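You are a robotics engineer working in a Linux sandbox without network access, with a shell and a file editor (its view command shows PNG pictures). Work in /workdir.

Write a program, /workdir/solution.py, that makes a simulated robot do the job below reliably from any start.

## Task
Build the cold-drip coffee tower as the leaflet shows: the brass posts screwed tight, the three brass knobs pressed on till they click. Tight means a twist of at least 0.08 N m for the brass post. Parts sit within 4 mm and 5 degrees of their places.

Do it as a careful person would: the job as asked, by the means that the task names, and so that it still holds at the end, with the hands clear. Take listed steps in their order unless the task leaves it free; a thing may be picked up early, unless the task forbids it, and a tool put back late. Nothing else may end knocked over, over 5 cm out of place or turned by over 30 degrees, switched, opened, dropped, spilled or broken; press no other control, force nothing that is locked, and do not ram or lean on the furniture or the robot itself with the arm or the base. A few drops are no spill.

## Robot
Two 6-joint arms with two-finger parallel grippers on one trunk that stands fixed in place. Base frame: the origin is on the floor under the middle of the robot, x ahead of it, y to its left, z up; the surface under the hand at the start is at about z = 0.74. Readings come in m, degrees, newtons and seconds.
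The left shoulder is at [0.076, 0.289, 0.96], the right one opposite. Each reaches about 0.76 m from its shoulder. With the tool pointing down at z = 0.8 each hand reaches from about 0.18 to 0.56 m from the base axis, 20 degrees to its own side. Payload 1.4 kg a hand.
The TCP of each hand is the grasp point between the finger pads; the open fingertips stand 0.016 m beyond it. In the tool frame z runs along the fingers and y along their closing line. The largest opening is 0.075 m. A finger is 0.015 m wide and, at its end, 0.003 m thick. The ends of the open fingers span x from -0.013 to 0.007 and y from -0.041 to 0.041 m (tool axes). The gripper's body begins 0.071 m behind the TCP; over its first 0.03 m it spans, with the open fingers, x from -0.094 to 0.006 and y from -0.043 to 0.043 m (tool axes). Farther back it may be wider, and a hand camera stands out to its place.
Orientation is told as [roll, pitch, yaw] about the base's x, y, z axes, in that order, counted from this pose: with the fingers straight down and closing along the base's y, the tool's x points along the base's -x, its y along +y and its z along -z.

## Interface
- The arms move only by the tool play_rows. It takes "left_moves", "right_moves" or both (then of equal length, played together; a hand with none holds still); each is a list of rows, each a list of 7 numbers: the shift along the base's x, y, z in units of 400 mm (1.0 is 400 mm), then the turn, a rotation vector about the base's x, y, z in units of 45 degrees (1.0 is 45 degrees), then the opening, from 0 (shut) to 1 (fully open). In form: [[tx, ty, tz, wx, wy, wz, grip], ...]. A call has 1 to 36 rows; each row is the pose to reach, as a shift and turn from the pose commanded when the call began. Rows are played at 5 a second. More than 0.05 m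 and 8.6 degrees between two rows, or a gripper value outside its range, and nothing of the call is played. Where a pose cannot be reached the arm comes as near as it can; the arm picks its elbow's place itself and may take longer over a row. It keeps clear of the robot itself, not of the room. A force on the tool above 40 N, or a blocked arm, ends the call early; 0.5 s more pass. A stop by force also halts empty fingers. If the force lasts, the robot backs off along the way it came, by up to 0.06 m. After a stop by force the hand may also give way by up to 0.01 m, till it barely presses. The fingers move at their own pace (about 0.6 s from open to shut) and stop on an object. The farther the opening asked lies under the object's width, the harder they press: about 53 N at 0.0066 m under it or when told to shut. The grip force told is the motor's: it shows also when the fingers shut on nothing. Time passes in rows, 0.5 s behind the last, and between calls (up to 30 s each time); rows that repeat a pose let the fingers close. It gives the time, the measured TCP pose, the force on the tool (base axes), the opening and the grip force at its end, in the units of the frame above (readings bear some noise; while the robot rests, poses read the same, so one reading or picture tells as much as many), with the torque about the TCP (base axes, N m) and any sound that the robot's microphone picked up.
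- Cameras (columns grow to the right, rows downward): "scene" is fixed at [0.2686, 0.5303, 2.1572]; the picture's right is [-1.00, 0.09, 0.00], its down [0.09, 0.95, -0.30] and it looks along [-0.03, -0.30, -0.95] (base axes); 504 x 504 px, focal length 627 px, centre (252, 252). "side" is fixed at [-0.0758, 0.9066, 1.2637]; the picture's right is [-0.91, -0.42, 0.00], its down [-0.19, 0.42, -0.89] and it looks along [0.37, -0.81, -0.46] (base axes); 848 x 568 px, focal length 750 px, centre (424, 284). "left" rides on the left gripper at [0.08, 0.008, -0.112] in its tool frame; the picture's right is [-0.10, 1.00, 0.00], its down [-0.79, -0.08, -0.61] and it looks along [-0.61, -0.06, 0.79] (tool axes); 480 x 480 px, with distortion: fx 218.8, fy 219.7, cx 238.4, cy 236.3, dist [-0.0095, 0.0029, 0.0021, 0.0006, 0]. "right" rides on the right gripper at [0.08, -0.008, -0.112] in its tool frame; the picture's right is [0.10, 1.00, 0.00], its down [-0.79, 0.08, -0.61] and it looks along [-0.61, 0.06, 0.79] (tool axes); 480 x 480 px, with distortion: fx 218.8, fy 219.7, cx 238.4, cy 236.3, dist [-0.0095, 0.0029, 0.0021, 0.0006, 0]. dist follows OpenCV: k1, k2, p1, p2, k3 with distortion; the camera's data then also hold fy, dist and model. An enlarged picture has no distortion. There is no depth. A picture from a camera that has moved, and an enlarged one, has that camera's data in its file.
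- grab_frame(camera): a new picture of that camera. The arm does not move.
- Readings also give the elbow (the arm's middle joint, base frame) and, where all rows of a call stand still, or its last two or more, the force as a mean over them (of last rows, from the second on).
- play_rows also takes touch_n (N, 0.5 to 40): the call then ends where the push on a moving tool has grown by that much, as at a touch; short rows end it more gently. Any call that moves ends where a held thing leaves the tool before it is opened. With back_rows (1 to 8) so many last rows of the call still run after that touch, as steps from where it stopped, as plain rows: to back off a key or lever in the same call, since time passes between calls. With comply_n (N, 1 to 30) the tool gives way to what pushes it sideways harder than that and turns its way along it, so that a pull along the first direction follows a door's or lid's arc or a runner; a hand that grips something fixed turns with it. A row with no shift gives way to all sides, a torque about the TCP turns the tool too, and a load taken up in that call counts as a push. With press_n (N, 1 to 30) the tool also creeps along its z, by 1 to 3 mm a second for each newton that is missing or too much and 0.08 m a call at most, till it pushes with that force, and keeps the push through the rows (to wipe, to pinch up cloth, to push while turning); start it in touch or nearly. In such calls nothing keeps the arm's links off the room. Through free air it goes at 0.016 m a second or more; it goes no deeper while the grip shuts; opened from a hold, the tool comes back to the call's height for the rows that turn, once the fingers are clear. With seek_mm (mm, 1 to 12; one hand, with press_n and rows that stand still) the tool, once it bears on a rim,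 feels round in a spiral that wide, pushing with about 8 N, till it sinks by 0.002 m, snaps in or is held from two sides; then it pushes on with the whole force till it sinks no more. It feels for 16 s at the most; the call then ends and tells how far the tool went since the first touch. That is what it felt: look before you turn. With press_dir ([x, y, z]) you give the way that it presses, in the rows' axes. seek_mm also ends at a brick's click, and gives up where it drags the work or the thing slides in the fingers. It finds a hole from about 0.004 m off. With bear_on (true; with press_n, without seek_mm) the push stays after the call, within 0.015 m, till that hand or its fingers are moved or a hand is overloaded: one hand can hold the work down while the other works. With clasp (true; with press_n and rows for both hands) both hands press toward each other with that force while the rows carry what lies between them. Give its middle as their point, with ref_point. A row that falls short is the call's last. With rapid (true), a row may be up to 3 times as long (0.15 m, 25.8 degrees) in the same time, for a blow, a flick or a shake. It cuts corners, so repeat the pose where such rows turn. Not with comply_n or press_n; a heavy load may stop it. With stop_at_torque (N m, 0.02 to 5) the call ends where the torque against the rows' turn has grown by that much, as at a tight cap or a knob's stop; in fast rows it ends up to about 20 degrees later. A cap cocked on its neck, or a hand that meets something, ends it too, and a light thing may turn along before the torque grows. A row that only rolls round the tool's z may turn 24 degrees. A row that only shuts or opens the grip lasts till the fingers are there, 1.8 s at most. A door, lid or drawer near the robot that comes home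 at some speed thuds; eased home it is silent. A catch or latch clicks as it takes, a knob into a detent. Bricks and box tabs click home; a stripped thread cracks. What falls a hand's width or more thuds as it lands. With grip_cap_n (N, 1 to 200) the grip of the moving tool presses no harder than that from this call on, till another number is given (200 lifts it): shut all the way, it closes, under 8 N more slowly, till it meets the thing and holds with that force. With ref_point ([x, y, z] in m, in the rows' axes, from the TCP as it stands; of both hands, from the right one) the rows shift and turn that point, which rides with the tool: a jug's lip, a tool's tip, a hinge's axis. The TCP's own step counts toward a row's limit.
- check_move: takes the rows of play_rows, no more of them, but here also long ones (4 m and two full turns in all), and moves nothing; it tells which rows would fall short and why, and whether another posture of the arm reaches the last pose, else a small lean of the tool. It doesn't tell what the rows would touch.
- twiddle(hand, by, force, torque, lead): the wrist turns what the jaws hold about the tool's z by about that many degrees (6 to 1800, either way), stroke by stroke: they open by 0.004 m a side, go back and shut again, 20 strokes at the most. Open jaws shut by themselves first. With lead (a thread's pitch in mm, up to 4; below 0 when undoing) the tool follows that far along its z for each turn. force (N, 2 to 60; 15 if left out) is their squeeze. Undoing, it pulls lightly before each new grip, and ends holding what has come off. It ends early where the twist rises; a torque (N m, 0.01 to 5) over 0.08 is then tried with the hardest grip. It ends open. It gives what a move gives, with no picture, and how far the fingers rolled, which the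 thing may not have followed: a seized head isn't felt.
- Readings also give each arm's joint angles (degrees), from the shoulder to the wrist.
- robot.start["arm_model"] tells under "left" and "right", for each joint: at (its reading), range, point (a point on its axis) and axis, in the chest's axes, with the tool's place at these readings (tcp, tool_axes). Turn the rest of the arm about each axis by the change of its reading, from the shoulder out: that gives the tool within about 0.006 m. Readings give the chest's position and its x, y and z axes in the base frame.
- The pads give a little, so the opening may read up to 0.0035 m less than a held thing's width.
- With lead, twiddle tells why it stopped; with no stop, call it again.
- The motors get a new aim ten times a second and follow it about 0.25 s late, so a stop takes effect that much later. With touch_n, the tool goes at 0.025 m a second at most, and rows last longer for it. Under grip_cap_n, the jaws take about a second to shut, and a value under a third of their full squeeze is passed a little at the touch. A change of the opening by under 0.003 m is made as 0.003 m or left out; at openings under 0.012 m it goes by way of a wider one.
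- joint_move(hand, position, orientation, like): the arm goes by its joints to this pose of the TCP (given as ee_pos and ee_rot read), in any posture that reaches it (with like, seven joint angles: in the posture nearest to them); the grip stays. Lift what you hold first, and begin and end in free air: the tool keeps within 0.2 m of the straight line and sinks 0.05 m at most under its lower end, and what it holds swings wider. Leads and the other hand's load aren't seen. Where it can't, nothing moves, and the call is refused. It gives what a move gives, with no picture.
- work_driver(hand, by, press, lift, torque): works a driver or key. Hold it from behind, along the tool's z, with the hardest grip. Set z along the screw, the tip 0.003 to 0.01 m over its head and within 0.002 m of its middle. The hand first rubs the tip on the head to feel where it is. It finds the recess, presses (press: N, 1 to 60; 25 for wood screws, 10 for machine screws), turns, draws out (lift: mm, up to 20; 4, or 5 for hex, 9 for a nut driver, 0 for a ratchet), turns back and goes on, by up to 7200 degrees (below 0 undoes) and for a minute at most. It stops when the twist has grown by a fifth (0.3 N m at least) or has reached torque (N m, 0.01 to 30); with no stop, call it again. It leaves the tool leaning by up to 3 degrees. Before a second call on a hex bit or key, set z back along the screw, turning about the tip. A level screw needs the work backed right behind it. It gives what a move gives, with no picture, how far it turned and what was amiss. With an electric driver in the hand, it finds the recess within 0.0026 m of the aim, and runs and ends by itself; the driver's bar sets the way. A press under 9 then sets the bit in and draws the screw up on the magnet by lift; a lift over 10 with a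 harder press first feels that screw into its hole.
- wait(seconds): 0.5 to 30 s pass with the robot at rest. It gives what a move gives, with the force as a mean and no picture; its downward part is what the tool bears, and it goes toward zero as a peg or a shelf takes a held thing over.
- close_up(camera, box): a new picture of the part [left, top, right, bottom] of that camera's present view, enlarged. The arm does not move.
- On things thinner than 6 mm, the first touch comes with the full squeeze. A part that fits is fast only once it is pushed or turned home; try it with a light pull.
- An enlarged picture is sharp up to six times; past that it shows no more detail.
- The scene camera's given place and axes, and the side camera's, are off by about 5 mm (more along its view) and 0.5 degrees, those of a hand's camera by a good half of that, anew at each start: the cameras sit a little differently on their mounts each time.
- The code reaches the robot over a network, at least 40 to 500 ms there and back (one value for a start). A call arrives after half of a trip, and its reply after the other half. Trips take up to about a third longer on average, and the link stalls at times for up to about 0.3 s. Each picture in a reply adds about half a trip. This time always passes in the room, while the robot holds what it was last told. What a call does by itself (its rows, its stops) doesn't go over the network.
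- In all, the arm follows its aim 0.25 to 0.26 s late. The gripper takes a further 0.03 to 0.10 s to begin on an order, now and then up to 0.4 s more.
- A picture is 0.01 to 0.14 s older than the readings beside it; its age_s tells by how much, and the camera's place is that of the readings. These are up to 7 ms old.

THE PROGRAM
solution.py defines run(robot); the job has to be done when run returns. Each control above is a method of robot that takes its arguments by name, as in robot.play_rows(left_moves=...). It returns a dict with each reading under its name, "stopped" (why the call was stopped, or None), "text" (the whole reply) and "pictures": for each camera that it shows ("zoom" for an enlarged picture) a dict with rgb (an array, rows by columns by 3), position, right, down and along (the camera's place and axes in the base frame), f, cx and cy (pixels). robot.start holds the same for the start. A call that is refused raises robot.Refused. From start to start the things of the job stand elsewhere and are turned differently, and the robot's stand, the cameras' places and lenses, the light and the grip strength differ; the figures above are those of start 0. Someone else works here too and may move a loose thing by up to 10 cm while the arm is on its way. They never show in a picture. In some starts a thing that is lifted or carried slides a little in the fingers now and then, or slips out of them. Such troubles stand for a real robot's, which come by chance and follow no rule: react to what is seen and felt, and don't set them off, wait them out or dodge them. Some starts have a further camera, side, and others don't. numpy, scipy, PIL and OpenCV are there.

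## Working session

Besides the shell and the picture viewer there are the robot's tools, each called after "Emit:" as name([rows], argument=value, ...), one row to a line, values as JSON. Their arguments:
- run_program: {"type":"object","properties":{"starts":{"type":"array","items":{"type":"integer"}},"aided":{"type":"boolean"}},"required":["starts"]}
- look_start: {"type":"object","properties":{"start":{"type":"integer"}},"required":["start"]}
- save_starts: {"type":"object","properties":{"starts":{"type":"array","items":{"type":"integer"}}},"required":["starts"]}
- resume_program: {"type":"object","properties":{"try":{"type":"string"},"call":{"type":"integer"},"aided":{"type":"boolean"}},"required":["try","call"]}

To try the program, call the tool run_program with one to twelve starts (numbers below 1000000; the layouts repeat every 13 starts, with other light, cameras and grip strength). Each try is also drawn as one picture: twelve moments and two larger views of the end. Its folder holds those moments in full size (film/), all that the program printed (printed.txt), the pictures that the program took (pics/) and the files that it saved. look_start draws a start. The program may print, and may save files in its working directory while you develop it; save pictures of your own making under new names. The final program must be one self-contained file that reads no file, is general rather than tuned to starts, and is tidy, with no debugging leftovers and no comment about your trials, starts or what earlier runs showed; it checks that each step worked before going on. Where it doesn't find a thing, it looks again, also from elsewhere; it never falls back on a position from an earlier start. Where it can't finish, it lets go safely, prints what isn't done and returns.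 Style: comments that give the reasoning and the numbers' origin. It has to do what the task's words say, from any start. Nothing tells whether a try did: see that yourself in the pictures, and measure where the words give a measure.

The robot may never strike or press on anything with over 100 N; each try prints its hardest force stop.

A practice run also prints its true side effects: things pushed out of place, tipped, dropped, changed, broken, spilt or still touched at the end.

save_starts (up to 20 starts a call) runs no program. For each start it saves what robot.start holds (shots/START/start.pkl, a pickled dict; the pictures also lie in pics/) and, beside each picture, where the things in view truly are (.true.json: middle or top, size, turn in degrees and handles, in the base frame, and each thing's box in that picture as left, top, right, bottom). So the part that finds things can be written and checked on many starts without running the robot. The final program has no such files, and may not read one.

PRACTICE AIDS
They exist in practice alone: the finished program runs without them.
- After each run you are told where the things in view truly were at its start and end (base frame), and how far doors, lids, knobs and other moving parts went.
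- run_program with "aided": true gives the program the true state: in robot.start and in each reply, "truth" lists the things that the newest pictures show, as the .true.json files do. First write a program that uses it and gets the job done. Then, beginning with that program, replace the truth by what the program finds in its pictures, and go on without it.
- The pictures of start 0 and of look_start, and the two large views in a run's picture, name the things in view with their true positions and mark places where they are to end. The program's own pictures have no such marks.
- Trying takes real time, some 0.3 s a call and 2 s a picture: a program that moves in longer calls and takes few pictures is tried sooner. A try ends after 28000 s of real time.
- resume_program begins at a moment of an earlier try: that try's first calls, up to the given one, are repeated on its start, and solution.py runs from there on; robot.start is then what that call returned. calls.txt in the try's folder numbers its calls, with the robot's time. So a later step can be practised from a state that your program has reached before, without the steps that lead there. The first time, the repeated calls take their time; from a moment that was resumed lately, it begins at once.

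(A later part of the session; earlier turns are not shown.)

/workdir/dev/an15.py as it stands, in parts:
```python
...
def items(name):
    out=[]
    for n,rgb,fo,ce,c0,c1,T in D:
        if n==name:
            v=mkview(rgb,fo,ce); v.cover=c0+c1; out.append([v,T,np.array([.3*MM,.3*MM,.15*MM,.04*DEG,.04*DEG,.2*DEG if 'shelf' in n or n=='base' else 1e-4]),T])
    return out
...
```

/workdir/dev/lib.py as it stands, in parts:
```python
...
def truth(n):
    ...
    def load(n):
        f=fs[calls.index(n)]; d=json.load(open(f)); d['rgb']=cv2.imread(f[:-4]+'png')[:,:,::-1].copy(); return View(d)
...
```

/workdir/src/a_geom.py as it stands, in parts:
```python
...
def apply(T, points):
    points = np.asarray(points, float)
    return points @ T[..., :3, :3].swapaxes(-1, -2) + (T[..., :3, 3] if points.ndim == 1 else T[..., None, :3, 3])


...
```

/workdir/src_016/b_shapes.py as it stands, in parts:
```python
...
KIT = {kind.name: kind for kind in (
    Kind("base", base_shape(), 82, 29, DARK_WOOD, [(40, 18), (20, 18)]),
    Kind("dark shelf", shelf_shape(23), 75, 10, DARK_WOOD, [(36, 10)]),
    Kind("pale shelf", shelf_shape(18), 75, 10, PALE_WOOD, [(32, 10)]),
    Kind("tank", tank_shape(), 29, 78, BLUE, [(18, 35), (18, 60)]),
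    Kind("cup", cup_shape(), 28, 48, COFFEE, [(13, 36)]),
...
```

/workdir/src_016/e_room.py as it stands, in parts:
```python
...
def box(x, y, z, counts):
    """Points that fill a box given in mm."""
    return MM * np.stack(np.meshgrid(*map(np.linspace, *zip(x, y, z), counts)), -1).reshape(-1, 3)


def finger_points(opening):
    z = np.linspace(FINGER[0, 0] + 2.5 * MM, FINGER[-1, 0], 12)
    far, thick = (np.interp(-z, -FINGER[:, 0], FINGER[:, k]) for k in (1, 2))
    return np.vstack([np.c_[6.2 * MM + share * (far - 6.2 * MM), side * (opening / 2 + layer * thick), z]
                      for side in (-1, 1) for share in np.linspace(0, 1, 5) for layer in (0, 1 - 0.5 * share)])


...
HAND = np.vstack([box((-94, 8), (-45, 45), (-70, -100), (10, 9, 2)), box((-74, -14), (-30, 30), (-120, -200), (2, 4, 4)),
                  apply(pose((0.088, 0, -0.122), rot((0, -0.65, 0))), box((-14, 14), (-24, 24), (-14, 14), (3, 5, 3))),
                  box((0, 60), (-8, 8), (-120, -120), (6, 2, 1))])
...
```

```bash
cd /workdir; sed -n 331,640p src/f_job.py; cat dev/hook.py dev/main.py
```

```text
        axes, fingertips' height, a spot to put it down and take it anew, or None)."""
        kind, handling, options = part.kind, HANDLING[part.kind], self.options(part)
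        support = seat[2, 3] + handling.entry * (not kind.plate)
        puts = [room.ease(arm, seat @ family, self.approach(kind, tip), handling.release, support).min()
                for _, arm, room, tip, family, _ in options]
        plans = [(take + put, arm, grasp, tip, None) for (take, arm, _, tip, _, grasp), put in zip(options, puts)]
        if min(plan[0] for plan in plans) > 2 and len(spots := self.free_spots(part)):
            there = [room.ease(arm, spots[:, None] @ family, rise_of(kind, tip), handling.opening, TABLE).min(1)
                     if min(take, put) < 4 else np.full(len(spots), np.inf)
                     for (take, arm, room, tip, family, _), put in zip(options, puts)]
            onward = np.min([cost + put for cost, put in zip(there, puts)], axis=0) + 1.5  # for the extra handling
            plans += [(take + min(cost + onward), arm, grasp, tip, spots[np.argmin(cost + onward)])
                      for (take, arm, _, tip, _, grasp), cost in zip(options, there)]
        return min(plans, key=lambda plan: plan[0])

    def free_spots(self, part):
        """Poses on bare table, well apart, amid the places where the parts stood."""
        grid = cell_points(5).reshape(-1, 3)
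        grid = grid[(grid[:, :2] @ self.area[:, :2].T + self.area[:, 2]).max(1) < -part.kind.radius / 2]
        bare = np.uint8(self.room(self.arms[0], part).heights < TABLE + MM)
        free = CELL * cv2.distanceTransform(bare, cv2.DIST_L2, 3)[cell(grid)] - part.kind.radius
        spots = []
        while len(spots) < 14 and free.max() > 0.015:
            spots.append(grid[free.argmax()])
            free[norm(grid - spots[-1], axis=1) < 0.06] = 0
        return upright(np.reshape(spots, (-1, 3)), yaw_of(part.T))

    # Handling

    def pick(self, part, seat):
        kind, handling = part.kind, HANDLING[part.kind]
        for _ in range(4):
            cost, *how = self.plan(part, seat)
            if cost == np.inf:
                raise Trouble(f"no grasp of the {kind.name} suits both its places")
            arm, grasp, tip, spot = how
            LOG('PICK', kind.name, arm.side, 'cost %.2f tilt %.0f tip %.0f' % (cost, lean_of(grasp @ pose(rotation=DOWN)) / DEG, tip * 1e3), part.T[:3, 3] * 1e3)
            rise = rise_of(kind, tip)
            self.travel(arm, raised(part.T @ grasp, rise), handling.opening)
            T = self.locate(arm, part)
            if T is None:
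                raise Lost(f"the {kind.name} is not where it was")
            moved, part.T = apart(T, part.T), levelled(T, part.T[2, 3])
            if moved < 8 * MM:
                break
        goal = T @ grasp
        arm.settle(raised(goal, rise), PAD, 1.5 * MM, tries=3)
        arm.move(goal, 0.06)
        LOG('  settle', arm.settle(goal, PAD, 1.0 * MM, height=0.7, tries=6) * 1e3)
        arm.grip(0, grip_cap_n=handling.grip)
        STATUS(arm, '  gripped')
        if abs(arm.width - handling.width) > 5 * MM:
            raise Trouble(f"the fingers did not get the {kind.name}")
        # The closing pads bring the part to their middle.
        H = inv(arm.tool()) @ T
        H[1, 3] = inv(grasp)[1, 3]
        self.held, arm.load = Hold(arm, part, tip, H), handling.weight
        arm.move(raised(arm.tool(), rise), 0.05)
        STATUS(arm, '  lifted')
        return spot

    def set_down(self, spot):
        hold = self.held
        arm, part, kind, rise = hold.arm, hold.part, hold.part.kind, rise_of(hold.part.kind, hold.tip)
        self.sight_held()
        spots = spot @ upright(yaw=CORNER_TURNS if kind.plate else YAWS)
        cost = self.room(arm, part).ease(arm, spots @ inv(hold.H), rise, HANDLING[kind].release, TABLE)
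        spot = spots[cost.argmin()]
        LOG('SET DOWN', kind.name, spot[:3, 3] * 1e3, cost.min())
        self.travel(arm, raised(spot @ inv(hold.H), rise))
        self.sight_held()
        goal = spot @ inv(hold.H)
        arm.move(raised(goal, 8 * MM), 0.06)
        arm.settle(raised(goal, 6 * MM), hold.H[:3, 3], 1.5 * MM, tries=3)
        arm.move(raised(goal, -5 * MM), 0.015)
        STATUS(arm, f'  set {offset(spot, arm.tool() @ hold.H) * U6}')
        self.let_go(levelled(arm.tool() @ hold.H, TABLE))

    def aim(self, seat):
        """The tool pose that puts the held part on `seat` (tower axes)."""
        hold, at = self.held, seat[:3, 3]
        kind = hold.part.kind
        view = self.sight_held(apply(self.base @ seat, circle(kind.radius + 8 * MM, 0, 12)[0]))
        goal = self.sight_tower(hold.arm, at, view) @ seat
        below, its_place = self.built[-1]
        if kind.name in ("screen", "lid"):  # they go into a part that has play itself
            cover = [(kind.bulk, inv(view.pose) @ hold.part.T), (self.frame_shape(), inv(view.pose) @ goal @ inv(seat))]
            fit = self.sight_seated(view, below, goal @ pose(its_place - at), cover)
            LOG('  into', below.name, round(fit.score, 2), offset(goal @ pose(its_place - at), view.pose @ fit.T) * U6)
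            goal[:2, 3] += 0.7 * (apply(view.pose @ fit.T, at - its_place) - goal[:3, 3])[:2]
        return goal @ inv(hold.H)

    def insert(self, at):
        """Bring the held part to its place `at` in the tower."""
        hold = self.held
        arm, kind = hold.arm, hold.part.kind
        handling, approach = HANDLING[kind], self.approach(kind, hold.tip)
        self.sight_held()
        seats = upright(at, CORNER_TURNS if kind.plate else YAWS)
        cost = self.room(arm, hold.part).ease(arm, self.base @ seats @ inv(hold.H), approach, handling.release,
                                              TABLE + at[2] + handling.entry * (not kind.plate))
        if cost.min() == np.inf:
            raise Trouble(f"the {kind.name} cannot be set in as it is held")
        seat = seats[cost.argmin()]
        self.travel(arm, raised(self.base @ seat @ inv(hold.H), approach))
        self.sight_held()
        self.sight_tower(arm, at + 0.1 * UP * (kind.name == "carafe"))
        arm.move(raised(self.base @ seat @ inv(hold.H), handling.entry + 7 * MM), 0.06)
        for out, side in SEARCH:
            goal = self.aim(seat)
            ahead = arm.bearing(goal[:3, 3])
            if self.lower(goal, out * heading(ahead) + side * heading(ahead + 90 * DEG)):
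                LOG('  IN', kind.name, (lambda g: (apply(arm.tool(), hold.H[:3, 3]) - apply(g, hold.H[:3, 3])) @ upright(yaw=ahead)[:3, :3] * 1e3)(self.aim(seat)))
                return
            arm.move(raised(goal, handling.entry + 5 * MM), 0.04)
        raise Trouble(f"the {kind.name} does not go in")

    def lower(self, goal, aside):
        """One go at bringing the held part down to its seat.  The push stays at a few
        newtons: more would bend the wrist aside, drag the tower or turn the part in the pads."""
        arm, kind, foot = self.held.arm, self.held.part.kind, self.held.H[:3, 3]
        handling = HANDLING[kind]

        def over():
            return apply(arm.tool(), foot) - apply(goal, foot)
        # It enters by the shoulder alone: one joint cannot stray from its arc.
        arc = arm.jacobian(arm.q, foot)[:3, 1]
        e = arm.settle(pose(aside + 3 * MM * arc / arc[2]) @ raised(goal, handling.entry), foot,
                       lever=0.06 if kind.plate else 0.005, tries=8)
        before = over()
        turn = (handling.entry - 8 * MM - over()[2]) / arc[2]
        arm.trace(arm.q + np.outer((0.3, 0.55, 0.8, 1), turn * np.eye(6)[1]))
        R = upright(yaw=arm.bearing(goal[:3, 3]))[:3, :3] * 1e3
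        LOG(f'  settle {e * 1e3:.1f} land', (before - arc / arc[2] * (before[2] - handling.entry)) @ R, 'dip', over() @ R)
        while over()[2] > handling.rest + 1.5 * MM:
            here = over()
            entered = here[2] < handling.entry - 3 * MM
            stay = here * (1, 1, 0) * (not entered or kind.count > 1)
            arm.move(raised(pose(stay) @ goal, max(here[2] - (8 if entered else 4) * MM, handling.rest - 2 * MM)), 0.015)
            step = over() - here
            STATUS(arm, f'   down {over() @ R}')
            if step[2] > -1.2 * MM or (not entered and norm(step[:2]) > 3 * MM):
                break
        return over()[2] < min(handling.rest + 3 * MM, handling.entry - 2.5 * MM)

    def press(self, arm, most, heard):
        """Push straight down, harder step by step, till more snaps than `heard` are heard."""
        q, start = arm.q, arm.tool()
        # The robot takes a wrist for blocked that trails its command by some 20 degrees.
        most = min(most, 16 * DEG / abs(arm.jacobian(q)[2] / STIFFNESS).max())
        for push in np.linspace(8, most, 1 + int(most / 4)):
            if arm.snaps > heard or not arm.trace([q] * 2, push=push):
                break
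            STATUS(arm, f'  push {push:.0f} {(arm.tool() - start)[:3, 3] * 1e3}')
        arm.move(raised(start, -MM))
        return arm.snaps > heard

    def press_on_top(self, part, at):
        """Press a knob that stands on its pin home with the fingertips.  At a tilt of
        10 degrees the push runs through the wrist and does not bend it."""
        top, gap, options = at + KNOB.height * UP, 7 * MM, []
        for arm in self.arms:
            room = self.room(arm, part)
            for tilt in DEG * np.array([10, 0, 20, 30]):
                tools = tool_pose(top, YAWS, tilt) @ pose(-TIP)
                cost = room.ease(arm, self.base @ tools, 0.03, gap, TABLE + at[2]) + (tilt / (15 * DEG) - 0.7) ** 2
                options.append((cost.min(), arm, tools[cost.argmin()]))
        cost, arm, tool = min(options, key=lambda option: option[0])
        if cost == np.inf:
            raise Trouble("neither hand can press the knob")
        LOG('PRESS ON TOP', arm.side, cost)
        self.travel(arm, raised(self.base @ tool, 0.03), gap)
        goal = self.sight_tower(arm, at) @ tool
        arm.settle(raised(goal, 7 * MM), TIP, tries=8)
        arm.move(goal, 0.015)
        snapped = self.press(arm, 36, arm.snaps)
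        arm.move(raised(goal, 0.03), 0.05)
        return snapped, arm

    def let_go(self, T):
        """Open the hand over a part that stands at T, and rise clear of it."""
        hold, self.held = self.held, None
        hold.arm.load, hold.part.T = 0.0, T
        hold.arm.grip(HANDLING[hold.part.kind].release)
        hold.arm.move(raised(hold.arm.tool(), rise_of(hold.part.kind, hold.tip)), 0.06)

    def inspect(self, arm, part, at, proud=0.0):
        """Make sure that a part sits at its place, or up to `proud` above it."""
        kind = part.kind
        view = arm.look(outline(kind, part.T, 0.012))
        tower = self.sight_tower(arm, at + kind.height / 2 * UP, view)
        cover = [(self.frame_shape(), inv(view.pose) @ tower)]
        fit = self.sight_seated(view, kind, tower @ pose(at), cover)
        off = offset(tower @ pose(at), view.pose @ fit.T)
        SNAP(view, [(kind.shape, fit.T, cover)], f'inspect {fit.score:.2f}')
        LOG('INSPECT', kind.name, round(fit.score, 2), off * U6)
        if fit.score < 0.35:
            raise Lost(f"the {kind.name} is not seen in the tower")
        part.T = self.base @ pose(at) @ nudge(off)
        if norm(off[:2]) > 3.5 * MM or abs(off[2]) > 3 * MM + proud or norm(off[3:]) > 4 * DEG:
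            raise Trouble(f"the {kind.name} does not sit right")

    def tighten(self, part, at):
        """Screw a standing brass post down, clockwise, stroke by stroke."""
        opening, options = HANDLING[BRASS_POST].opening, []
        for arm in self.arms:
            room, post = self.room(arm, part), levelled(self.base @ pose(at))
            post = upright(post[:3, 3], arm.bearing(post[:3, 3]) + np.pi)
            for tilt in TILTS:
                family = grasps(BRASS_POST, tilt, 0.062)[0]
                easy = room.ease(arm, post @ family, 0.065, opening, TABLE) < 2
                runs = np.flatnonzero(np.diff(np.r_[0, easy, 0])).reshape(-1, 2)
                options += [(min(b - a, 19) - 8 * abs(tilt - 10 * DEG) + (arm is self.last), arm, tilt, yaw_of(post) + YAWS[[b - 1, a]])
                            for a, b in runs if b - a > 3]
        if not options:
            raise Trouble("neither hand can turn the brass post")
        _, arm, tilt, (first, last) = max(options, key=lambda option: option[0])
        LOG('TIGHTEN', arm.side, tilt / DEG, (first - last) / DEG)
        grasp, total = grasps(BRASS_POST, tilt, 0.062)[0][0], 0.0

        def at_post(tower, yaw):
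            return upright(apply(tower, at + 2 * MM * UP), yaw) @ grasp
        self.travel(arm, raised(at_post(self.base, first), 0.065), opening)
        tower = self.sight_tower(arm, at + 0.03 * UP)
        arm.settle(raised(at_post(tower, first), 0.065), PAD, 1.5 * MM, tries=3)
        arm.move(at_post(tower, first), 0.06)
        steps = np.linspace(0, last - first, 2 + int((first - last) / (7.5 * DEG)))[1:]
        tight = False
        while total < 2400 * DEG:
            tower = self.sight_tower(arm, at + 0.03 * UP)
            arm.settle(at_post(tower, first), PAD, 1.0 * MM, tries=5)
            arm.grip(0, grip_cap_n=30)
            start, centre = arm.tool(), apply(arm.tool(), PAD)
            path = arm.solve(raised(turned(start, centre, steps), steps / (2 * np.pi) * MM))[0]
            arm.trace(path, push=1.0)
            total += first - last
            STATUS(arm, f'  stroke {total / DEG:.0f} lag {(arm.command - arm.q) / DEG}')
            if arm.moment[2] > 0.13 or total > 1300 * DEG:
                arm.send([arm.command], grip_cap_n=45)
                arm.trace(arm.solve(turned(arm.tool(), centre, DEG * np.array([-2, -4])))[0], push=1.0)
                STATUS(arm, f'  proof lag {(arm.command - arm.q) / DEG}')
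                tight = arm.moment[2] > 0.18
            arm.grip(opening)
            if tight:
                break
            arm.trace(arm.solve(at_post(tower, np.linspace(last, first, 2 + len(steps) // 2)[1:]))[0], rapid=True)
        arm.move(raised(arm.tool(), 0.065), 0.06)
        if not tight:
            raise Trouble("the brass post does not get tight")
        return arm

    def fit_part(self, kind, at):
        seat = self.base @ pose(at)
        parts = [part for part in self.loose if part.kind is kind]
        if not parts:
            raise Lost(f"no {kind.name} is to be seen")
        part = min(parts, key=lambda part: self.plan(part, seat)[0])
        while (spot := self.pick(part, seat)) is not None:
            self.set_down(spot)
        arm = self.last = self.held.arm
        heard = arm.snaps
        self.insert(at)
        home = kind is not KNOB or self.press(arm, 26, heard)  # the pads hold about 25 N
        self.let_go(self.base @ pose(at))
        if kind is BRASS_POST:
            self.inspect(arm, part, at, proud=5 * MM)
            arm = self.tighten(part, at)
        if not home:
            self.inspect(arm, part, at, proud=4 * MM)
            home, arm = self.press_on_top(part, at)
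        self.inspect(arm, part, at)
        if not home:
            raise Trouble("the knob does not click")
        self.loose.remove(part)
        self.built.append((kind, at))

    def build(self):
        for kind, handling in HANDLING.items():
            while kind in self.lacking():
                CHECKPOINT(self, f'{len(self.built):02d}')
                places = (CORNERS if kind.count > 1 else np.zeros((1, 3))) + handling.seat * UP
                places = [at for at in places if not any(other is kind and norm(at - used) < MM for other, used in self.built)]
                # The far corner first, so that the hand need not reach over a finished one.
                try:
                    self.fit_part(kind, max(places, key=lambda at: apply(self.base, at)[0]))
                except Trouble as trouble:
                    LOG('!! LOST', trouble)
                    self.setbacks += 1
                    if self.setbacks > 4:
                        raise
                    if self.held and self.held.arm.width > 4 * MM:
                        raise
                    if not isinstance(trouble, Lost):
                        continue
                    if self.held:
                        self.loose.remove(self.held.part)
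                    self.held = None
                    for arm in self.arms:
                        arm.load = 0.0
                    cameras = [self.scene_sights(), *map(self.hand_sights, self.arms)]
                    DUMP(self, f'cams{self.robot.n}', [[(v.rgb, v.focal, v.centre, v.pose, p) for v, p in c] for c in cameras])
                    self.sort_out(cameras, self.lacking())
        for arm in self.arms:
            self.park(arm)


# ---- development hooks (not part of the final program)
import pickle, time, os, functools, traceback, sys
np.set_printoptions(precision=2,suppress=True,linewidth=220,legacy='1.25')
U6=np.array([1e3]*3+[1/DEG]*3)
SHAPES={k:v.shape for k,v in KIT.items()}
_N=[0]; _R=[None]
def LOG(*a):
    r=_R[0]
    if r is None: return
    with open('log.txt','a') as f: print(f'[{r.n} {r.t:.0f}]',*a,file=f)
def STATUS(arm,tag=''):
    r=arm.reply; LOG(tag,'F',np.array(r.get(arm.side+'_mean force',r[arm.side+'_wrist_force'])),'M',arm.moment,'w %.1f g %.0f'%(arm.width*1e3,r[arm.side+'_grip_force']))
def overlay(view,items,k=1):
    im=cv2.resize(view.rgb[:,:,::-1],None,fx=k,fy=k,interpolation=cv2.INTER_CUBIC) if k!=1 else view.rgb[:,:,::-1].copy()
    for (shape,T,cover),col in zip(items,[(0,255,0),(255,0,255),(255,255,0),(0,0,255)]*9):
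        P,W,u,n=view.edges(shape,T,cover)
        for p in u: cv2.circle(im,tuple(np.rint(((p+.5)*k-.5)*4).astype(int).tolist()),2,col,-1,cv2.LINE_AA,2)
    return im
def SNAP(view,items,name):
    if _R[0] is None: return
    os.makedirs('dbg',exist_ok=True); n=_R[0].n
    im=overlay(view,items); cv2.putText(im,f'{n} {name}',(3,14),0,.45,(0,0,255),1)
    f=f'dbg/{n:04d}'
    while os.path.exists(f+'.jpg'): f+='b'
    cv2.imwrite(f+'.jpg',im)
    pickle.dump((view.pose,[(T,) for _,T,_ in items],name),open(f+'.pkl','wb'))
def DUMP(job,name,x): pickle.dump(x,open(name+'.pkl','wb'))
class Proxy:
    def __init__(s,robot,n=0): s.r=robot; s.n=n; s.start=robot.start; s.Refused=robot.Refused; s.t=robot.start['time']; _R[0]=s
    def __getattr__(s,k):
        f=getattr(s.r,k)
        def g(**kw):
            s.n+=1; r=f(**kw); s.t=r.get('time',s.t)
            if r.get('stopped'): LOG('!! STOPPED',r['stopped'][:90])
            if r.get('heard'): LOG('!! HEARD',r['heard'])
            if k in('play_rows','joint_move'):
                with open('rec.pkl','ab') as o: pickle.dump((s.n,k,kw,{a:b for a,b in r.items() if a not in('pictures','text')}),o)
            return r
        return g
_take=Arm.take
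def _take2(self,reply):
    cmd=getattr(self,'_cmd',None); _take(self,reply)
    if _R[0] is not None and cmd is not None:
        with open('joints.pkl','ab') as o: pickle.dump((_R[0].n,self.side,cmd,self.q.copy(),self.play.copy()),o)
Arm.take=_take2
_send=Arm.send
def _send2(self,commands,*a,**k):
    self._cmd=np.array(commands)[-1]; return _send(self,commands,*a,**k)
Arm.send=_send2
def _enc(x):
    if isinstance(x,Kind): return ('KIND',x.name)
    if isinstance(x,Part): return ('PART',x.kind.name,x.T,{k:v for k,v in x.__dict__.items() if k not in('kind','T')})
    if isinstance(x,(list,tuple)): return type(x)(map(_enc,x))
    return x
def _dec(x):
    if isinstance(x,tuple) and x and isinstance(x[0],str) and x[0]=='KIND': return KIT[x[1]]
    if isinstance(x,tuple) and x and isinstance(x[0],str) and x[0]=='PART':
        p=Part(KIT[x[1]],x[2]); p.__dict__.update(x[3]); return p
    if isinstance(x,(list,tuple)): return type(x)(map(_dec,x))
    return x
def CHECKPOINT(job,name):
    if _R[0] is None: return
    st={k:_enc(v) for k,v in job.__dict__.items() if k in('base','built','loose','rack','shift','area')}; st['stands']=job.stands.astype(np.float16)
    arms=[{k:v for k,v in a.__dict__.items() if k not in('robot','reply','lens')} for a in job.arms]
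    if not os.path.exists('first.pkl'): pickle.dump(job.robot.start,open('first.pkl','wb'))
    pickle.dump((job.robot.n,st,arms),open(f'ck{name}_{job.robot.n}.pkl','wb')); LOG('==== checkpoint',name)
def RESTORE(robot,path):
    n,st,arms=pickle.load(open(path,'rb')); first=pickle.load(open(os.path.dirname(path)+'/first.pkl','rb'))
    if robot is None:
        class p: pass
    else: p=Proxy(robot,n)
    p.start=first; job=Job(p)
    job.__dict__.update({k:_dec(v) for k,v in st.items()}); job.stands=job.stands.astype(float).round(3)
    for a,d in zip(job.arms,arms): a.__dict__.update(d)
    return job


def run(robot):
    ck=open('/workdir/dev/resume.txt').read().strip() if robot.start['time']>1 else None
    try:
        if ck: job=RESTORE(robot,ck)
        else:
            job=Job(Proxy(robot)); job.get_ready()
        job.build(); print('DONE',job.robot.t)
    except Exception as e:
        LOG(traceback.format_exc()); print('FAILED at',len(job.built),repr(e)[:200])
```

```bash
cd /workdir; cat dev/m_chk.py; cat dev/lib.py dev/lg.sh dev/jl.py dev/plan_all.py; python3 -c "
import pickle
d=pickle.load(open('runs/020_start4/chk.pkl','rb'))
print(len(d))
import collections,re
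c=collections.Counter(re.sub(r'[-\d.]+','N',x[4]['text'])[:260] for x in d)
for k,v in c.most_common(12): print(v,k)
print({k:v for k,v in d[0][4].items() if k!='pictures'})
"
```

```text
def run(robot):
    job=Job(Proxy(robot)); rng=np.random.default_rng(1); out=[]
    for arm in job.arms: arm.jump(arm.solve(job.parking(arm))[0])
    ground=np.full(CELLS,.5,np.float32); (x,r),(_,l)=(cell(np.array((0.16,y,0))) for y in (-.435,.435)); ground[:x,r:l]=.86; room=Room(ground,[])
    for arm in job.arms:
        side=np.sign(arm.shoulder[1]); n=0
        arm.jump(arm.solve(tool_pose(arm.shoulder+(.24,-side*.1,1.0),-side*.4,0.))[0])
        while n<330:
            p=np.array([rng.uniform(.17,.3),side*rng.uniform(-.1,.48),rng.choice([.755,.775,.81])])
            T=tool_pose(p,rng.uniform(-np.pi,np.pi),rng.uniform(-35,40)*DEG)
            q,slack=arm.solve(T); q2,s2=arm.solve(raised(T,.08))
            if min(slack,s2)<2*DEG: continue
            gap=room.clearance(arm,q,.03)
            if gap<-.002 or (gap>=.03 and rng.random()>.1): continue
            n+=1; o=arm.chain(arm.command)[0]
            path=np.vstack([np.linspace(arm.command,q2,8)[1:],np.linspace(q2,q,4)[1:]])
            rows=[[*(P[:3,3]-o[:3,3])/.4,*rotvec(P[:3,:3]@o[:3,:3].T)/(45*DEG),.4] for P in arm.chain(path)[0]]
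            try: r=robot.check_move(**{arm.side+'_moves':np.array(rows).tolist()})
            except robot.Refused as e: r={'text':'REFUSED '+str(e)}
            out.append((arm.side,T,q,float(gap),{k:v for k,v in r.items() if k!='pictures'}))
        arm.jump(arm.solve(job.parking(arm))[0])
    pickle.dump(out,open('chk.pkl','wb'))
import glob as _g
for _f in sorted(_g.glob('/workdir/src/[a-z]_*.py'))+['/workdir/dev/hook.py']: exec(compile(open(_f).read(),_f,'exec'))
NAMES={'tower base':'base','glass carafe':'carafe','grounds cup':'cup','drip screen':'screen','blue water tank':'tank','tank lid':'lid','brass knob':'knob'}
def tpose(t):
    n=NAMES.get(t['name'],t['name']); T=upright((*t['centre'][:2],t['foot_top_z'][0]),(t['yaw']+90)*DEG)
    if n=='base' or 'shelf' in n: T=T@pose((-.015,0,0))
    return n,T
def mkview(rgb,focal,centre):
    return View(dict(rgb=rgb,f=focal[0],fy=focal[1],cx=centre[0]+.5,cy=centre[1]+.5,right=[1,0,0],down=[0,1,0],along=[0,0,1],position=[0,0,0]))
def fit_dims(make,par,items,rounds=4,spans=(1.2,.8,.5),free=None):
    """items: [view,T,leeway,prior]; par in mm"""
    names=free or list(par)
    for rd in range(rounds):
        A=np.eye(len(names))/2.**2; g=np.zeros(len(names)); S=make(**par); qs=[]
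        for it in items:
            v,T,lee,prior=it[:4]
            f=v.refine(S,T,lee,spans=spans,prior=prior); it[1]=T=f.T; qs.append(f.score)
            P,W,u,n=v.edges(S,T); eye=inv(T)[:3,3]; P0=S.edges(eye)[0]
            idx=np.linalg.norm(P[:,None]-P0[None],axis=2).argmin(1)
            sc=v.focal[0]*MM/apply(T,P)[:,2]; sp=np.maximum(spans[0]*sc,1.5); r,st=v.nearest_edges(u,n,sp)
            w=W*st**2/(4*((.15*sc)**2+.16))/(1+(2*r/sp)**2)**2
            Jp=np.stack([((v.pixels(apply(T@nudge(e*1e-5),P))-u)*n).sum(1)/1e-5 for e in np.eye(6)],1); cols=[]
            for k in names:
                P1=make(**dict(par,**{k:par[k]+1e-4})).edges(eye)[0]
                cols.append(((v.pixels(apply(T,P1[idx]))-u)*n).sum(1)/1e-4 if len(P1)==len(P0) else 0*r)
            Js=np.stack(cols,1); Pi=np.diag(1/np.array(lee)**2)
            Hi=np.linalg.inv(Jp.T@(Jp*w[:,None])+Pi); C=Js.T@(Jp*w[:,None])
            A+=Js.T@(Js*w[:,None])-C@Hi@C.T; g+=Js.T@(w*r)-C@Hi@(Jp.T@(w*r)-Pi@offset(prior,T))
        for k,x in zip(names,np.linalg.solve(A,g)): par[k]+=float(x)
    print({k:round(par[k],2) for k in names},'q',round(np.mean(qs),3),'sd',np.sqrt(np.diag(np.linalg.inv(A))))
    return par
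import json
def loadpic(p):
    d=json.load(open(p+'.json')); d['rgb']=cv2.imread(p+'.png')[:,:,::-1].copy(); return d
def truth(n):
    out={}
    for m in (n%13,n%13+13):
        for f in _g.glob(f'/workdir/shots/{m}/pics/*.true.json'):
            t=json.load(open(f)); t=t if isinstance(t,list) else t['things']
            for x in t:
                k,T=tpose(x)
                if k in SHAPES: out[(k,*np.round(T[:2,3],2))]=(k,T)
    res=[]
    for k,T in out.values():
        if not any(k==k2 and apart(T,T2)<.01 for k2,T2 in res): res.append((k,T))
    return res
def tiles(n):
    d=_g.glob(f'/workdir/runs/01[23]_start{n}')[0]
    return View(loadpic(d+'/pics/003_scene')),[View(loadpic(f[:-4])) for f in sorted(_g.glob(d+'/pics/0*_zoom.png'))[:8]]
def callpics(run):
    """call number -> picture dict"""
    import json
    calls=[int(l.split()[0]) for l in open(f'/workdir/runs/{run}/calls.txt') if 'close_up' in l]
    fs=sorted(_g.glob(f'/workdir/runs/{run}/pics/*_zoom.json'),key=lambda f:int(os.path.basename(f).split('_')[0]))
    assert len(calls)==len(fs),(len(calls),len(fs))
    def load(n):
        f=fs[calls.index(n)]; d=json.load(open(f)); d['rgb']=cv2.imread(f[:-4]+'png')[:,:,::-1].copy(); return View(d)
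    return load
#!/bin/bash
# lg.sh run [from-pattern]
grep -v "times; it has\|KEY stop\|\] found\|\] travel" /workdir/runs/$1/log.txt | cut -c1-${W:-190}
exec(open('/workdir/dev/lib.py').read())
def recs(run,name='joints'):
    out=[]
    with open(f'/workdir/runs/{run}/{name}.pkl','rb') as f:
        while True:
            try: out.append(pickle.load(f))
            except EOFError: return out
if __name__=='__main__' and len(sys.argv)>2:
    R={r[0]:r for r in recs(sys.argv[1],'rec')}; last=None
    for n,side,cmd,q,play in recs(sys.argv[1]):
        if int(sys.argv[2])<=n<=int(sys.argv[3]): print(n,'q',q/DEG,'dq',(q-last)/DEG if last is not None else '','lag',(cmd-q)/DEG,'F',R[n][3][side+'_wrist_force'])
        last=q
exec(open('/workdir/dev/lib.py').read())
import sys
class R: pass
for n in map(int,sys.argv[1:]):
    r=R(); r.start=pickle.load(open(f'shots/{n%13}/start.pkl','rb')); job=Job(r)
    full,ts=tiles(26+n); S=[(v,PATCHES[v.uncovered(apply(inv(v.pose),PATCHES))]) for v in ts]
    job.sort_out([S],{BASE:1,**job.lacking()}); job.stands=stand_heights([S]); job.shift=(job.base[:3,3]-dict(truth(n))['base'][:3,3])
    job.rack=[p.T[:3,3] for p in job.loose if p.kind.floor>TABLE]
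    job.area=ConvexHull([T[:2,3] for _,T in job.things()]).equations
    H=job.room(job.arms[0]).heights; cv2.imwrite(f'/tmp/m{n:02d}.png',cv2.applyColorMap(np.uint8(np.clip((H[100:520,80:720]-.74)/.3,0,1)**.5*255),cv2.COLORMAP_JET)[::-1,::-1])
    out=[]; t0=time.time()
    for kind,h in HANDLING.items():
        for at in sorted((CORNERS if kind.count>1 else np.zeros((1,3)))+h.seat*UP,key=lambda at:-apply(job.base,at)[0]):
            ps=[(job.plan(p,job.base@pose(at)),p) for p in job.loose if p.kind is kind]
            if ps:
                pl,p=min(ps,key=lambda x:x[0][0]); job.loose.remove(p)
                (pl[0]>1) and out.append(f"{kind.name[:2]+kind.name[-2:]}:"+(f"{pl[1].side[0]}{lean_of(pl[2]@pose(rotation=DOWN))/DEG:.0f}/{pl[0]:.1f}{'' if pl[4] is None else 'STAGE'}" if pl[0]<np.inf else 'XXXX'))
            job.built.append((kind,at))
    print(n,' '.join(out),'%.0fs'%(time.time()-t0))
660
456 every row is in reach
46 right hand would fall short: row N (row N: the arm would meet the robot's body; short by N m and N degrees; no clear posture reaches the last pose from here; it does with the tool turned by [N, N, N] degrees about the base axes)
26 left hand would fall short: row N (row N: the arm would meet the robot's body; short by N m and N degrees; no clear posture reaches the last pose from here; it does with the tool turned by [N, N, N] degrees about the base axes)
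23 right hand would fall short: row N, N (row N: the arm would meet the robot's body; short by N m and N degrees; no clear posture reaches the last pose from here; it does with the tool turned by [N, N, N] degrees about the base axes)
22 left hand would fall short: row N, N (row N: the arm would meet the robot's body; short by N m and N degrees; no clear posture reaches the last pose from here; it does with the tool turned by [N, N, N] degrees about the base axes)
14 right hand would fall short: row N, N, N (row N: the arm would meet the robot's body; short by N m and N degrees; no clear posture reaches the last pose from here; it does with the tool turned by [N, N, N] degrees about the base axes)
13 left hand would fall short: row N, N, N (row N: the arm would meet the robot's body; short by N m and N degrees; no clear posture reaches the last pose from here; it does with the tool turned by [N, N, N] degrees about the base axes)
10 right hand would fall short: row N, N, N, N (row N: the arm would meet the robot's body; short by N m and N degrees; no clear posture reaches the last pose from here; it does with the tool turned by [N, N, N] degrees about the base axes)
9 left hand would fall short: row N, N, N, N (row N: the arm would meet the robot's body; short by N m and N degrees; no clear posture reaches the last pose from here; it does with the tool turned by [N, N, N] degrees about the base axes)
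7 left hand would fall short: row N, N, N, N (row N: the arm would meet the robot's body; short by N m and N degrees; another posture of the arm reaches the last pose)
6 right hand would fall short: row N, N, N (row N: the arm would meet the robot's body; short by N m and N degrees; no clear posture reaches the last pose from here)
5 left hand would fall short: row N, N, N (row N: the arm would meet the robot's body; short by N m and N degrees; no clear posture reaches the last pose from here)
{'stopped': None, 'text': "left hand would fall short: row 9, 10 (row 9: the arm would meet the robot's body; short by 0.01 m and 0.0 degrees; no clear posture reaches the last pose from here; it does with the tool turned by [-6.0, 13.0, 4.0] degrees about the base axes)", 'left hand would fall short': "row 9, 10 (row 9: the arm would meet the robot's body; short by 0.01 m and 0.0 degrees; no clear posture reaches the last pose from here; it does with the tool turned by [-6.0, 13.0, 4.0] degrees about the base axes)"}
```

```bash
cd /workdir; cat > dev/an33.py <<'E'
exec(open('/workdir/dev/lib.py').read())
import re
d=pickle.load(open('runs/020_start4/chk.pkl','rb'))
rows=[]
for side,T,q,gap,r in d:
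    t=r['text']; m=re.search(r'fall short: row ([\d, ]+) \(',t)
    bad=bool(m and '10' in m.group(1).split(', '))
    other=bool(m) and not bad
    rows.append((side,T,q,gap,bad,other))
print('other',sum(r[5] for r in rows))
for g in sorted(set(round(r[3]*1e3) for r in rows)):
    s=[r for r in rows if round(r[3]*1e3)==g and not r[5]]; print(g,len(s),sum(r[4] for r in s))
# distance from platform box for hand points
def dbox(P,lo,hi): return norm(np.maximum(0,np.maximum(lo-P,P-hi)),axis=-1)
lo,hi=np.array([-1,-.435,.80]),np.array([.16,.435,.86])
S=[r for r in rows if not r[5]]; y=np.array([r[4] for r in S]); Ts=np.array([r[1] for r in S])
def best(x):
    o=np.argsort(x); e=[(y[o][:k]==0).sum()+(y[o][k:]==1).sum() for k in range(len(o))]; k=np.argmin(e); return e[k],x[o][k],x[y].max()
for name,P in (('fing',finger_points(.03)),('hand',HAND),('body',HAND[:180]),('wrist',HAND[180:212]),('cam',HAND[212:])):
    print(name,best(dbox(apply(Ts,P),lo,hi).min(1)))
print(best(dbox(apply(Ts,np.vstack([HAND,finger_points(.03)])),lo,hi).min(1)))
pickle.dump(S,open('/tmp/S.pkl','wb'))
E
python3 dev/an33.py
```

```text
other 8
-2 3 2
-1 12 4
0 42 34
2 46 31
4 79 51
7 48 22
10 116 44
15 111 8
22 137 0
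30 58 0
fing (70, 0.016613203296515895, 0.0417326667061098)
hand (171, 0.006687930732529566, 0.047269675124225675)
body (90, 0.014880338394994388, 0.047269675124225675)
wrist (143, 0.04881355349214028, 0.1025544332487603)
cam (196, 0.0, 0.12092046779003221)
(137, 0.014138531607988643, 0.028562412180754913)
```

```bash
cd /workdir; cat > dev/an34.py <<'E'
exec(open('/workdir/dev/lib.py').read())
from scipy.optimize import minimize
S=pickle.load(open('/tmp/S.pkl','rb')); y=np.array([r[4] for r in S]); Ts=np.array([r[1] for r in S])
def dbox(P,lo,hi): return norm(np.maximum(0,np.maximum(lo-P,P-hi)),axis=-1)
F=finger_points(.03); PF=apply(Ts,F); PB=apply(Ts,box((-94,8),(-45,45),(-70,-100),(10,9,2))); PW=apply(Ts,HAND[180:212]); PC=apply(Ts,HAND[212:])
def model(p,full=False):
    lo,hi=np.array([-1,-.435,p[0]]),np.array([.16,.435,p[1]])
    PB=apply(Ts,box((p[6]*1e3,p[7]*1e3),(-p[8]*1e3,p[8]*1e3),(p[9]*1e3,-120),(7,7,4)))
    D=np.stack([dbox(PF,lo,hi).min(1)-p[2],dbox(PB,lo,hi).min(1)-p[3],dbox(PW,lo,hi).min(1)-p[4],dbox(PC,lo,hi).min(1)-p[5]],1)
    return D if full else D.min(1)
def loss(p,s): return np.logaddexp(0,np.where(y,1,-1)*model(p)/s).sum()
p=np.array([.8,.86,.015,.015,.015,0.001,-.094,.008,.045,-.07])
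for s in(.003,.0015):
    p=p+.01*minimize(lambda d:loss(p+.01*d,s),np.zeros(len(p)),method='Powell',options=dict(maxfev=900,xtol=.02,ftol=.002)).x
    m=model(p); print(p*1e3,'err',((m<0)!=y).sum(),'worst',m[y].max()*1e3,m[~y].min()*1e3, np.bincount(model(p,True)[y].argmin(1)))
E
time python3 dev/an34.py
```

```text
[773.98 857.97  14.52   6.78  18.74  -8.44 -92.55 -36.72  50.85 -57.67] err 60 worst 13.781998517177259 -10.6953321899469 [152  42   1   1]
[734.65 854.39   8.6    5.45  21.04  -1.71 -89.54   6.87  54.72 -46.89] err 39 worst 11.053394207832932 -5.448920989792638 [ 51 140   4   1]
real	0m25.590s
user	0m18.942s
sys	0m6.826s
```

```bash
cd /workdir; cat > dev/an35.py <<'E'
exec(open('/workdir/dev/lib.py').read())
from scipy.optimize import minimize
from scipy.special import logsumexp
S=pickle.load(open('/tmp/S.pkl','rb')); y=np.array([r[4] for r in S]); Ts=np.array([r[1] for r in S])
def dbox(P,lo,hi):
    d=np.maximum(lo-P,P-hi); return norm(np.maximum(0,d),axis=-1)+np.minimum(d.max(-1),0)
rng=np.random.default_rng(0); t=np.linspace(0,1,7)[:,None]
def model(p):
    lo,hi=np.array([-1,-.435,.6]),np.array([.16,.435,.86]); D=[]
    for c in p.reshape(-1,7):
        P=c[:3]*(1-t)+c[3:6]*t; P=np.vstack([P,P*(1,-1,1)])
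        D.append(dbox(apply(Ts,P),lo,hi).min(1)-c[6])
    return np.stack(D,1)
def loss(p,s): return np.logaddexp(0,np.where(y,1,-1)*(-logsumexp(-model(p)/.001,axis=1)*.001)/s).sum()+((p-p0)**2).sum()/.03**2
p0=np.array([[0,.015,.01,-.02,.025,-.05,.02],[-.044,.02,-.07,-.044,.0,-.2,.04],[-.08,.03,-.07,0,.03,-.07,.02],[.06,0,-.12,.09,.01,-.12,.015]]).ravel(); p=p0.copy()
for s in(.003,.0015,.0008):
    p=p+.01*minimize(lambda d:loss(p+.01*d,s),np.zeros(len(p)),method='L-BFGS-B',options=dict(maxiter=60)).x
    D=model(p); m=D.min(1); print('err',((m<0)!=y).sum(),'worst',m[y].max()*1e3,m[~y].min()*1e3, np.bincount(D[y].argmin(1)))
print(p.reshape(-1,7)*1e3)
E
time python3 dev/an35.py
```

```text
err 23 worst 11.730075726754155 -6.890784959881437 [ 37  17 141   1]
err 23 worst 9.073011937652645 -6.556770160884444 [ 44  15 136   1]
err 22 worst 9.202883484107351 -6.409785920730372 [ 43  15 137   1]
[[ -13.75   30.33   14.47  -20.     25.    -50.     22.37]
 [ -46.37   23.48  -71.33  -49.23   14.02 -204.54   40.12]
 [ -88.45   48.87  -67.34    2.02   51.28  -60.73   12.61]
 [  60.01    0.   -120.     90.01    3.07 -112.21    7.11]]
real	0m22.028s
user	0m39.536s
sys	0m0.072s
```

```bash
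cd /workdir; cat >> dev/an35.py <<'E'
for k in np.flatnonzero(((m<0)!=y)&(abs(m)>.0015)):
    T=Ts[k]; print(y[k],'m %.1f'%(m[k]*1e3),D[k].argmin(),S[k][0],T[:3,3]*1e3,'z',T[:3,2],'x',T[:3,0],'gap',S[k][3]*1e3)
E
python3 dev/an35.py | tail -18; grep -n "screen\|STOPPED" runs/017_start39/log.txt | cut -c1-170| head -20
```

```text
err 23 worst 11.730075726754155 -6.890784959881437 [ 37  17 141   1]
err 23 worst 9.073011937652645 -6.556770160884444 [ 44  15 136   1]
err 22 worst 9.202883484107351 -6.409785920730372 [ 43  15 137   1]
[[ -13.75   30.33   14.47  -20.     25.    -50.     22.37]
 [ -46.37   23.48  -71.33  -49.23   14.02 -204.54   40.12]
 [ -88.45   48.87  -67.34    2.02   51.28  -60.73   12.61]
 [  60.01    0.   -120.     90.01    3.07 -112.21    7.11]]
False m -2.5 1 left [235.3  -78.18 810.  ] z [-0.06 -0.04 -1.  ] x [ 0.8   0.6  -0.07] gap 7.0
False m -4.3 2 left [208.74 426.02 810.  ] z [ 0.38 -0.13 -0.91] x [-0.86  0.3  -0.41] gap 4.0
True m 9.2 2 right [ 206.8  -289.59  810.  ] z [ 0.38  0.   -0.92] x [-0.92 -0.01 -0.38] gap 10.0
True m 6.0 3 right [ 228.31 -339.88  775.  ] z [ 0.13 -0.05 -0.99] x [-0.93  0.35 -0.14] gap 2.0
True m 1.8 2 right [188.96 -63.11 810.  ] z [-0.1   0.05 -0.99] x [-0.88  0.45  0.11] gap 10.0
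False m -6.4 2 right [ 197.86 -412.    810.  ] z [ 0.4   0.06 -0.92] x [-0.9  -0.14 -0.4 ] gap 2.0
True m 3.4 2 right [240.56 -76.25 755.  ] z [-0.29  0.41 -0.87] x [ 0.5 -0.7 -0.5] gap 15.0
5:[10 4] found screen [183.4   63.12 740.  ] [(0.68, False)]
45:[100 152] found screen [185.57  57.94 740.  ] [(0.74, True)]
280:[494 835] PICK screen right cost 1.08 tilt 8 tip 7 [185.57  57.94 740.  ]
282:[496 842] locate screen 0.6 [-3.42  6.78  2.68  0.04  0.02 -0.  ]
285:[507 852] !! LOST the fingers did not get the screen
287:[507 852] PICK screen right cost 1.09 tilt 8 tip 7 [182.16  64.72 740.  ]
289:[509 855] locate screen 0.55 [ 2.07 -1.49  3.43  0.04  0.01 -0.  ]
292:[520 866] !! LOST the fingers did not get the screen
294:[520 866] PICK screen right cost 1.08 tilt 8 tip 7 [184.23  63.23 740.  ]
296:[522 867] locate screen 0.0 [-0. -0.  0. -0.  0. -0.]
297:[522 867] !! LOST the screen is not where it was
310:[581 907] found screen [183.39  63.13 740.  ] [(0.67, False)]
318:[581 907] PICK screen right cost 1.08 tilt 8 tip 7 [183.39  63.13 740.  ]
320:[585 928] locate screen 0.0 [-0.  0.  0. -0. -0. -0.]
321:[585 928] !! LOST the screen is not where it was
323:[586 929] !! STOPPED stopped in row 5 (right hand): the force on the tool passed its limit at 46 N (the reading
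333:<run_path>.Lost: the screen is not where it was
```

```bash
cd /workdir; cat > dev/an36.py <<'E'
exec(open('/workdir/dev/lib.py').read())
S=pickle.load(open('/tmp/S.pkl','rb')); y=np.array([r[4] for r in S]); Ts=np.array([r[1] for r in S])
def dbox(P,lo,hi): return norm(np.maximum(0,np.maximum(lo-P,P-hi)),axis=-1)
lo,hi=np.array([-1,-.435,.6]),np.array([.16,.435,.86])
def best(x):
    o=np.argsort(x); e=[(y[o][:k]==0).sum()+(y[o][k:]==1).sum() for k in range(len(o))]; k=np.argmin(e); return e[k],round(x[o][k]*1e3,1),np.sort(x[y])[-6:]*1e3
for op in (.03,.05,.075):
  for yb,zb in((45,-70),(55,-60),(55,-50),(60,-55)):
    B=np.vstack([box((-94,8),(-yb,yb),(zb,-100),(10,9,3)),box((-74,-14),(-45,45),(-120,-200),(3,4,4))])
    print(op,yb,zb,best(dbox(apply(Ts,np.vstack([B,finger_points(op)])),lo,hi).min(1)))
E
python3 dev/an36.py
```

```text
0.03 45 -70 (55, 14.1, array([17.32, 18.05, 18.26, 18.81, 20.84, 33.74]))
0.03 55 -60 (54, 7.7, array([11.68, 12.46, 14.2 , 15.52, 16.03, 30.92]))
0.03 55 -50 (45, 4.2, array([ 9.12,  9.44,  9.88, 12.28, 17.89, 31.01]))
0.03 60 -55 (58, 5.0, array([ 9.88,  9.99, 10.64, 10.97, 17.69, 29.42]))
0.05 45 -70 (41, 6.5, array([13.14, 13.55, 13.83, 16.84, 17.32, 33.74]))
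0.05 55 -60 (39, 6.2, array([ 9.77, 10.15, 10.66, 10.72, 16.03, 30.92]))
0.05 55 -50 (40, 4.2, array([ 6.84,  6.91,  6.97,  7.26, 17.77, 31.01]))
0.05 60 -55 (44, 2.8, array([ 6.32,  6.68,  8.57,  9.04, 17.69, 29.42]))
0.075 45 -70 (48, 0.7, array([ 6.11,  7.  ,  7.67,  7.68, 16.84, 30.56]))
0.075 55 -60 (43, 0.5, array([ 4.3 ,  4.34,  5.85,  6.05, 16.03, 30.56]))
0.075 55 -50 (42, 0.7, array([ 4.13,  4.16,  4.17,  4.75, 17.62, 30.56]))
0.075 60 -55 (46, 0.5, array([ 2.62,  4.17,  4.17,  5.85, 17.62, 29.42]))
```

```bash
cd /workdir; ls runs/017_start39 | head -30; sed -n 494,508p runs/017_start39/calls.txt | cut -c1-400; sed -n 280,286p runs/017_start39/log.txt; python3 - <<'E'
exec(open('/workdir/dev/lib.py').read())
for n in range(13):
    t=sorted(truth(n),key=lambda x:x[1][0,3]-KIT[x[0]].radius*(not KIT[x[0]].plate))
    print(n,[(k,*np.round(T[:2,3]*1e3).astype(int)) for k,T in t[:4]])
E
```

```text
calls.txt
cams.pkl
cams581.pkl
ck01_100.pkl
ck02_180.pkl
ck03_314.pkl
ck04_414.pkl
ck05_437.pkl
ck06_466.pkl
ck07_494.pkl
ck07_507.pkl
ck07_520.pkl
ck07_581.pkl
dbg
film
film.png
first.pkl
log.txt
pics
printed.txt
solution.py
494 835.7 s close_up
495 841.7 s play_rows
496 841.8 s close_up
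497 842.8 s play_rows
498 843.6 s play_rows
499 844.4 s play_rows
500 846.1 s play_rows
501 846.9 s play_rows
502 847.7 s play_rows
503 848.6 s play_rows
504 849.4 s play_rows
505 850.2 s play_rows
506 851.0 s play_rows
507 852.4 s play_rows
508 855.4 s play_rows
[494 835] PICK screen right cost 1.08 tilt 8 tip 7 [185.57  57.94 740.  ]
[494 835] travel right [184.85  57.34 793.31] gap 30.0 slack 27.831114482568314
[496 842] locate screen 0.6 [-3.42  6.78  2.68  0.04  0.02 -0.  ]
[506 851]   settle 15.963973322046272
[507 852]   gripped F [ 0.8  2.3 -1.5] M [ 0.    0.01 -0.01] w 0.0 g 40
[507 852] !! LOST the fingers did not get the screen
[507 852] ==== checkpoint 07
0 [('screen', 197, 55), ('black post', 185, 198), ('knob', 187, -199), ('black post', 186, 250)]
1 [('black post', 384, 225), ('black post', 389, 277), ('black post', 394, 329), ('base', 409, 52)]
2 [('knob', 294, -86), ('black post', 302, 160), ('carafe', 340, -352), ('black post', 324, 207)]
3 [('lid', 370, -273), ('knob', 355, -24), ('black post', 404, 212), ('black post', 413, 263)]
4 [('black post', 345, 115), ('black post', 365, 163), ('black post', 385, 211), ('brass post', 397, 93)]
5 [('knob', 370, -303), ('black post', 391, 99), ('black post', 393, 151), ('black post', 394, 203)]
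6 [('black post', 267, 240), ('black post', 268, 188), ('black post', 270, 136), ('lid', 325, -329)]
7 [('cup', 274, -444), ('black post', 295, 149), ('black post', 300, 97), ('black post', 305, 46)]
8 [('cup', 419, -228), ('black post', 413, 307), ('knob', 417, 133), ('black post', 421, 255)]
9 [('knob', 374, 11), ('screen', 401, -47), ('black post', 396, 202), ('cup', 417, -239)]
10 [('black post', 436, 311), ('black post', 441, 362), ('tank', 464, -283), ('black post', 446, 414)]
11 [('knob', 324, -33), ('knob', 335, 70), ('black post', 339, 346), ('black post', 339, 294)]
12 [('black post', 309, 91), ('black post', 312, 143), ('tank', 334, -465), ('black post', 316, 195)]
```

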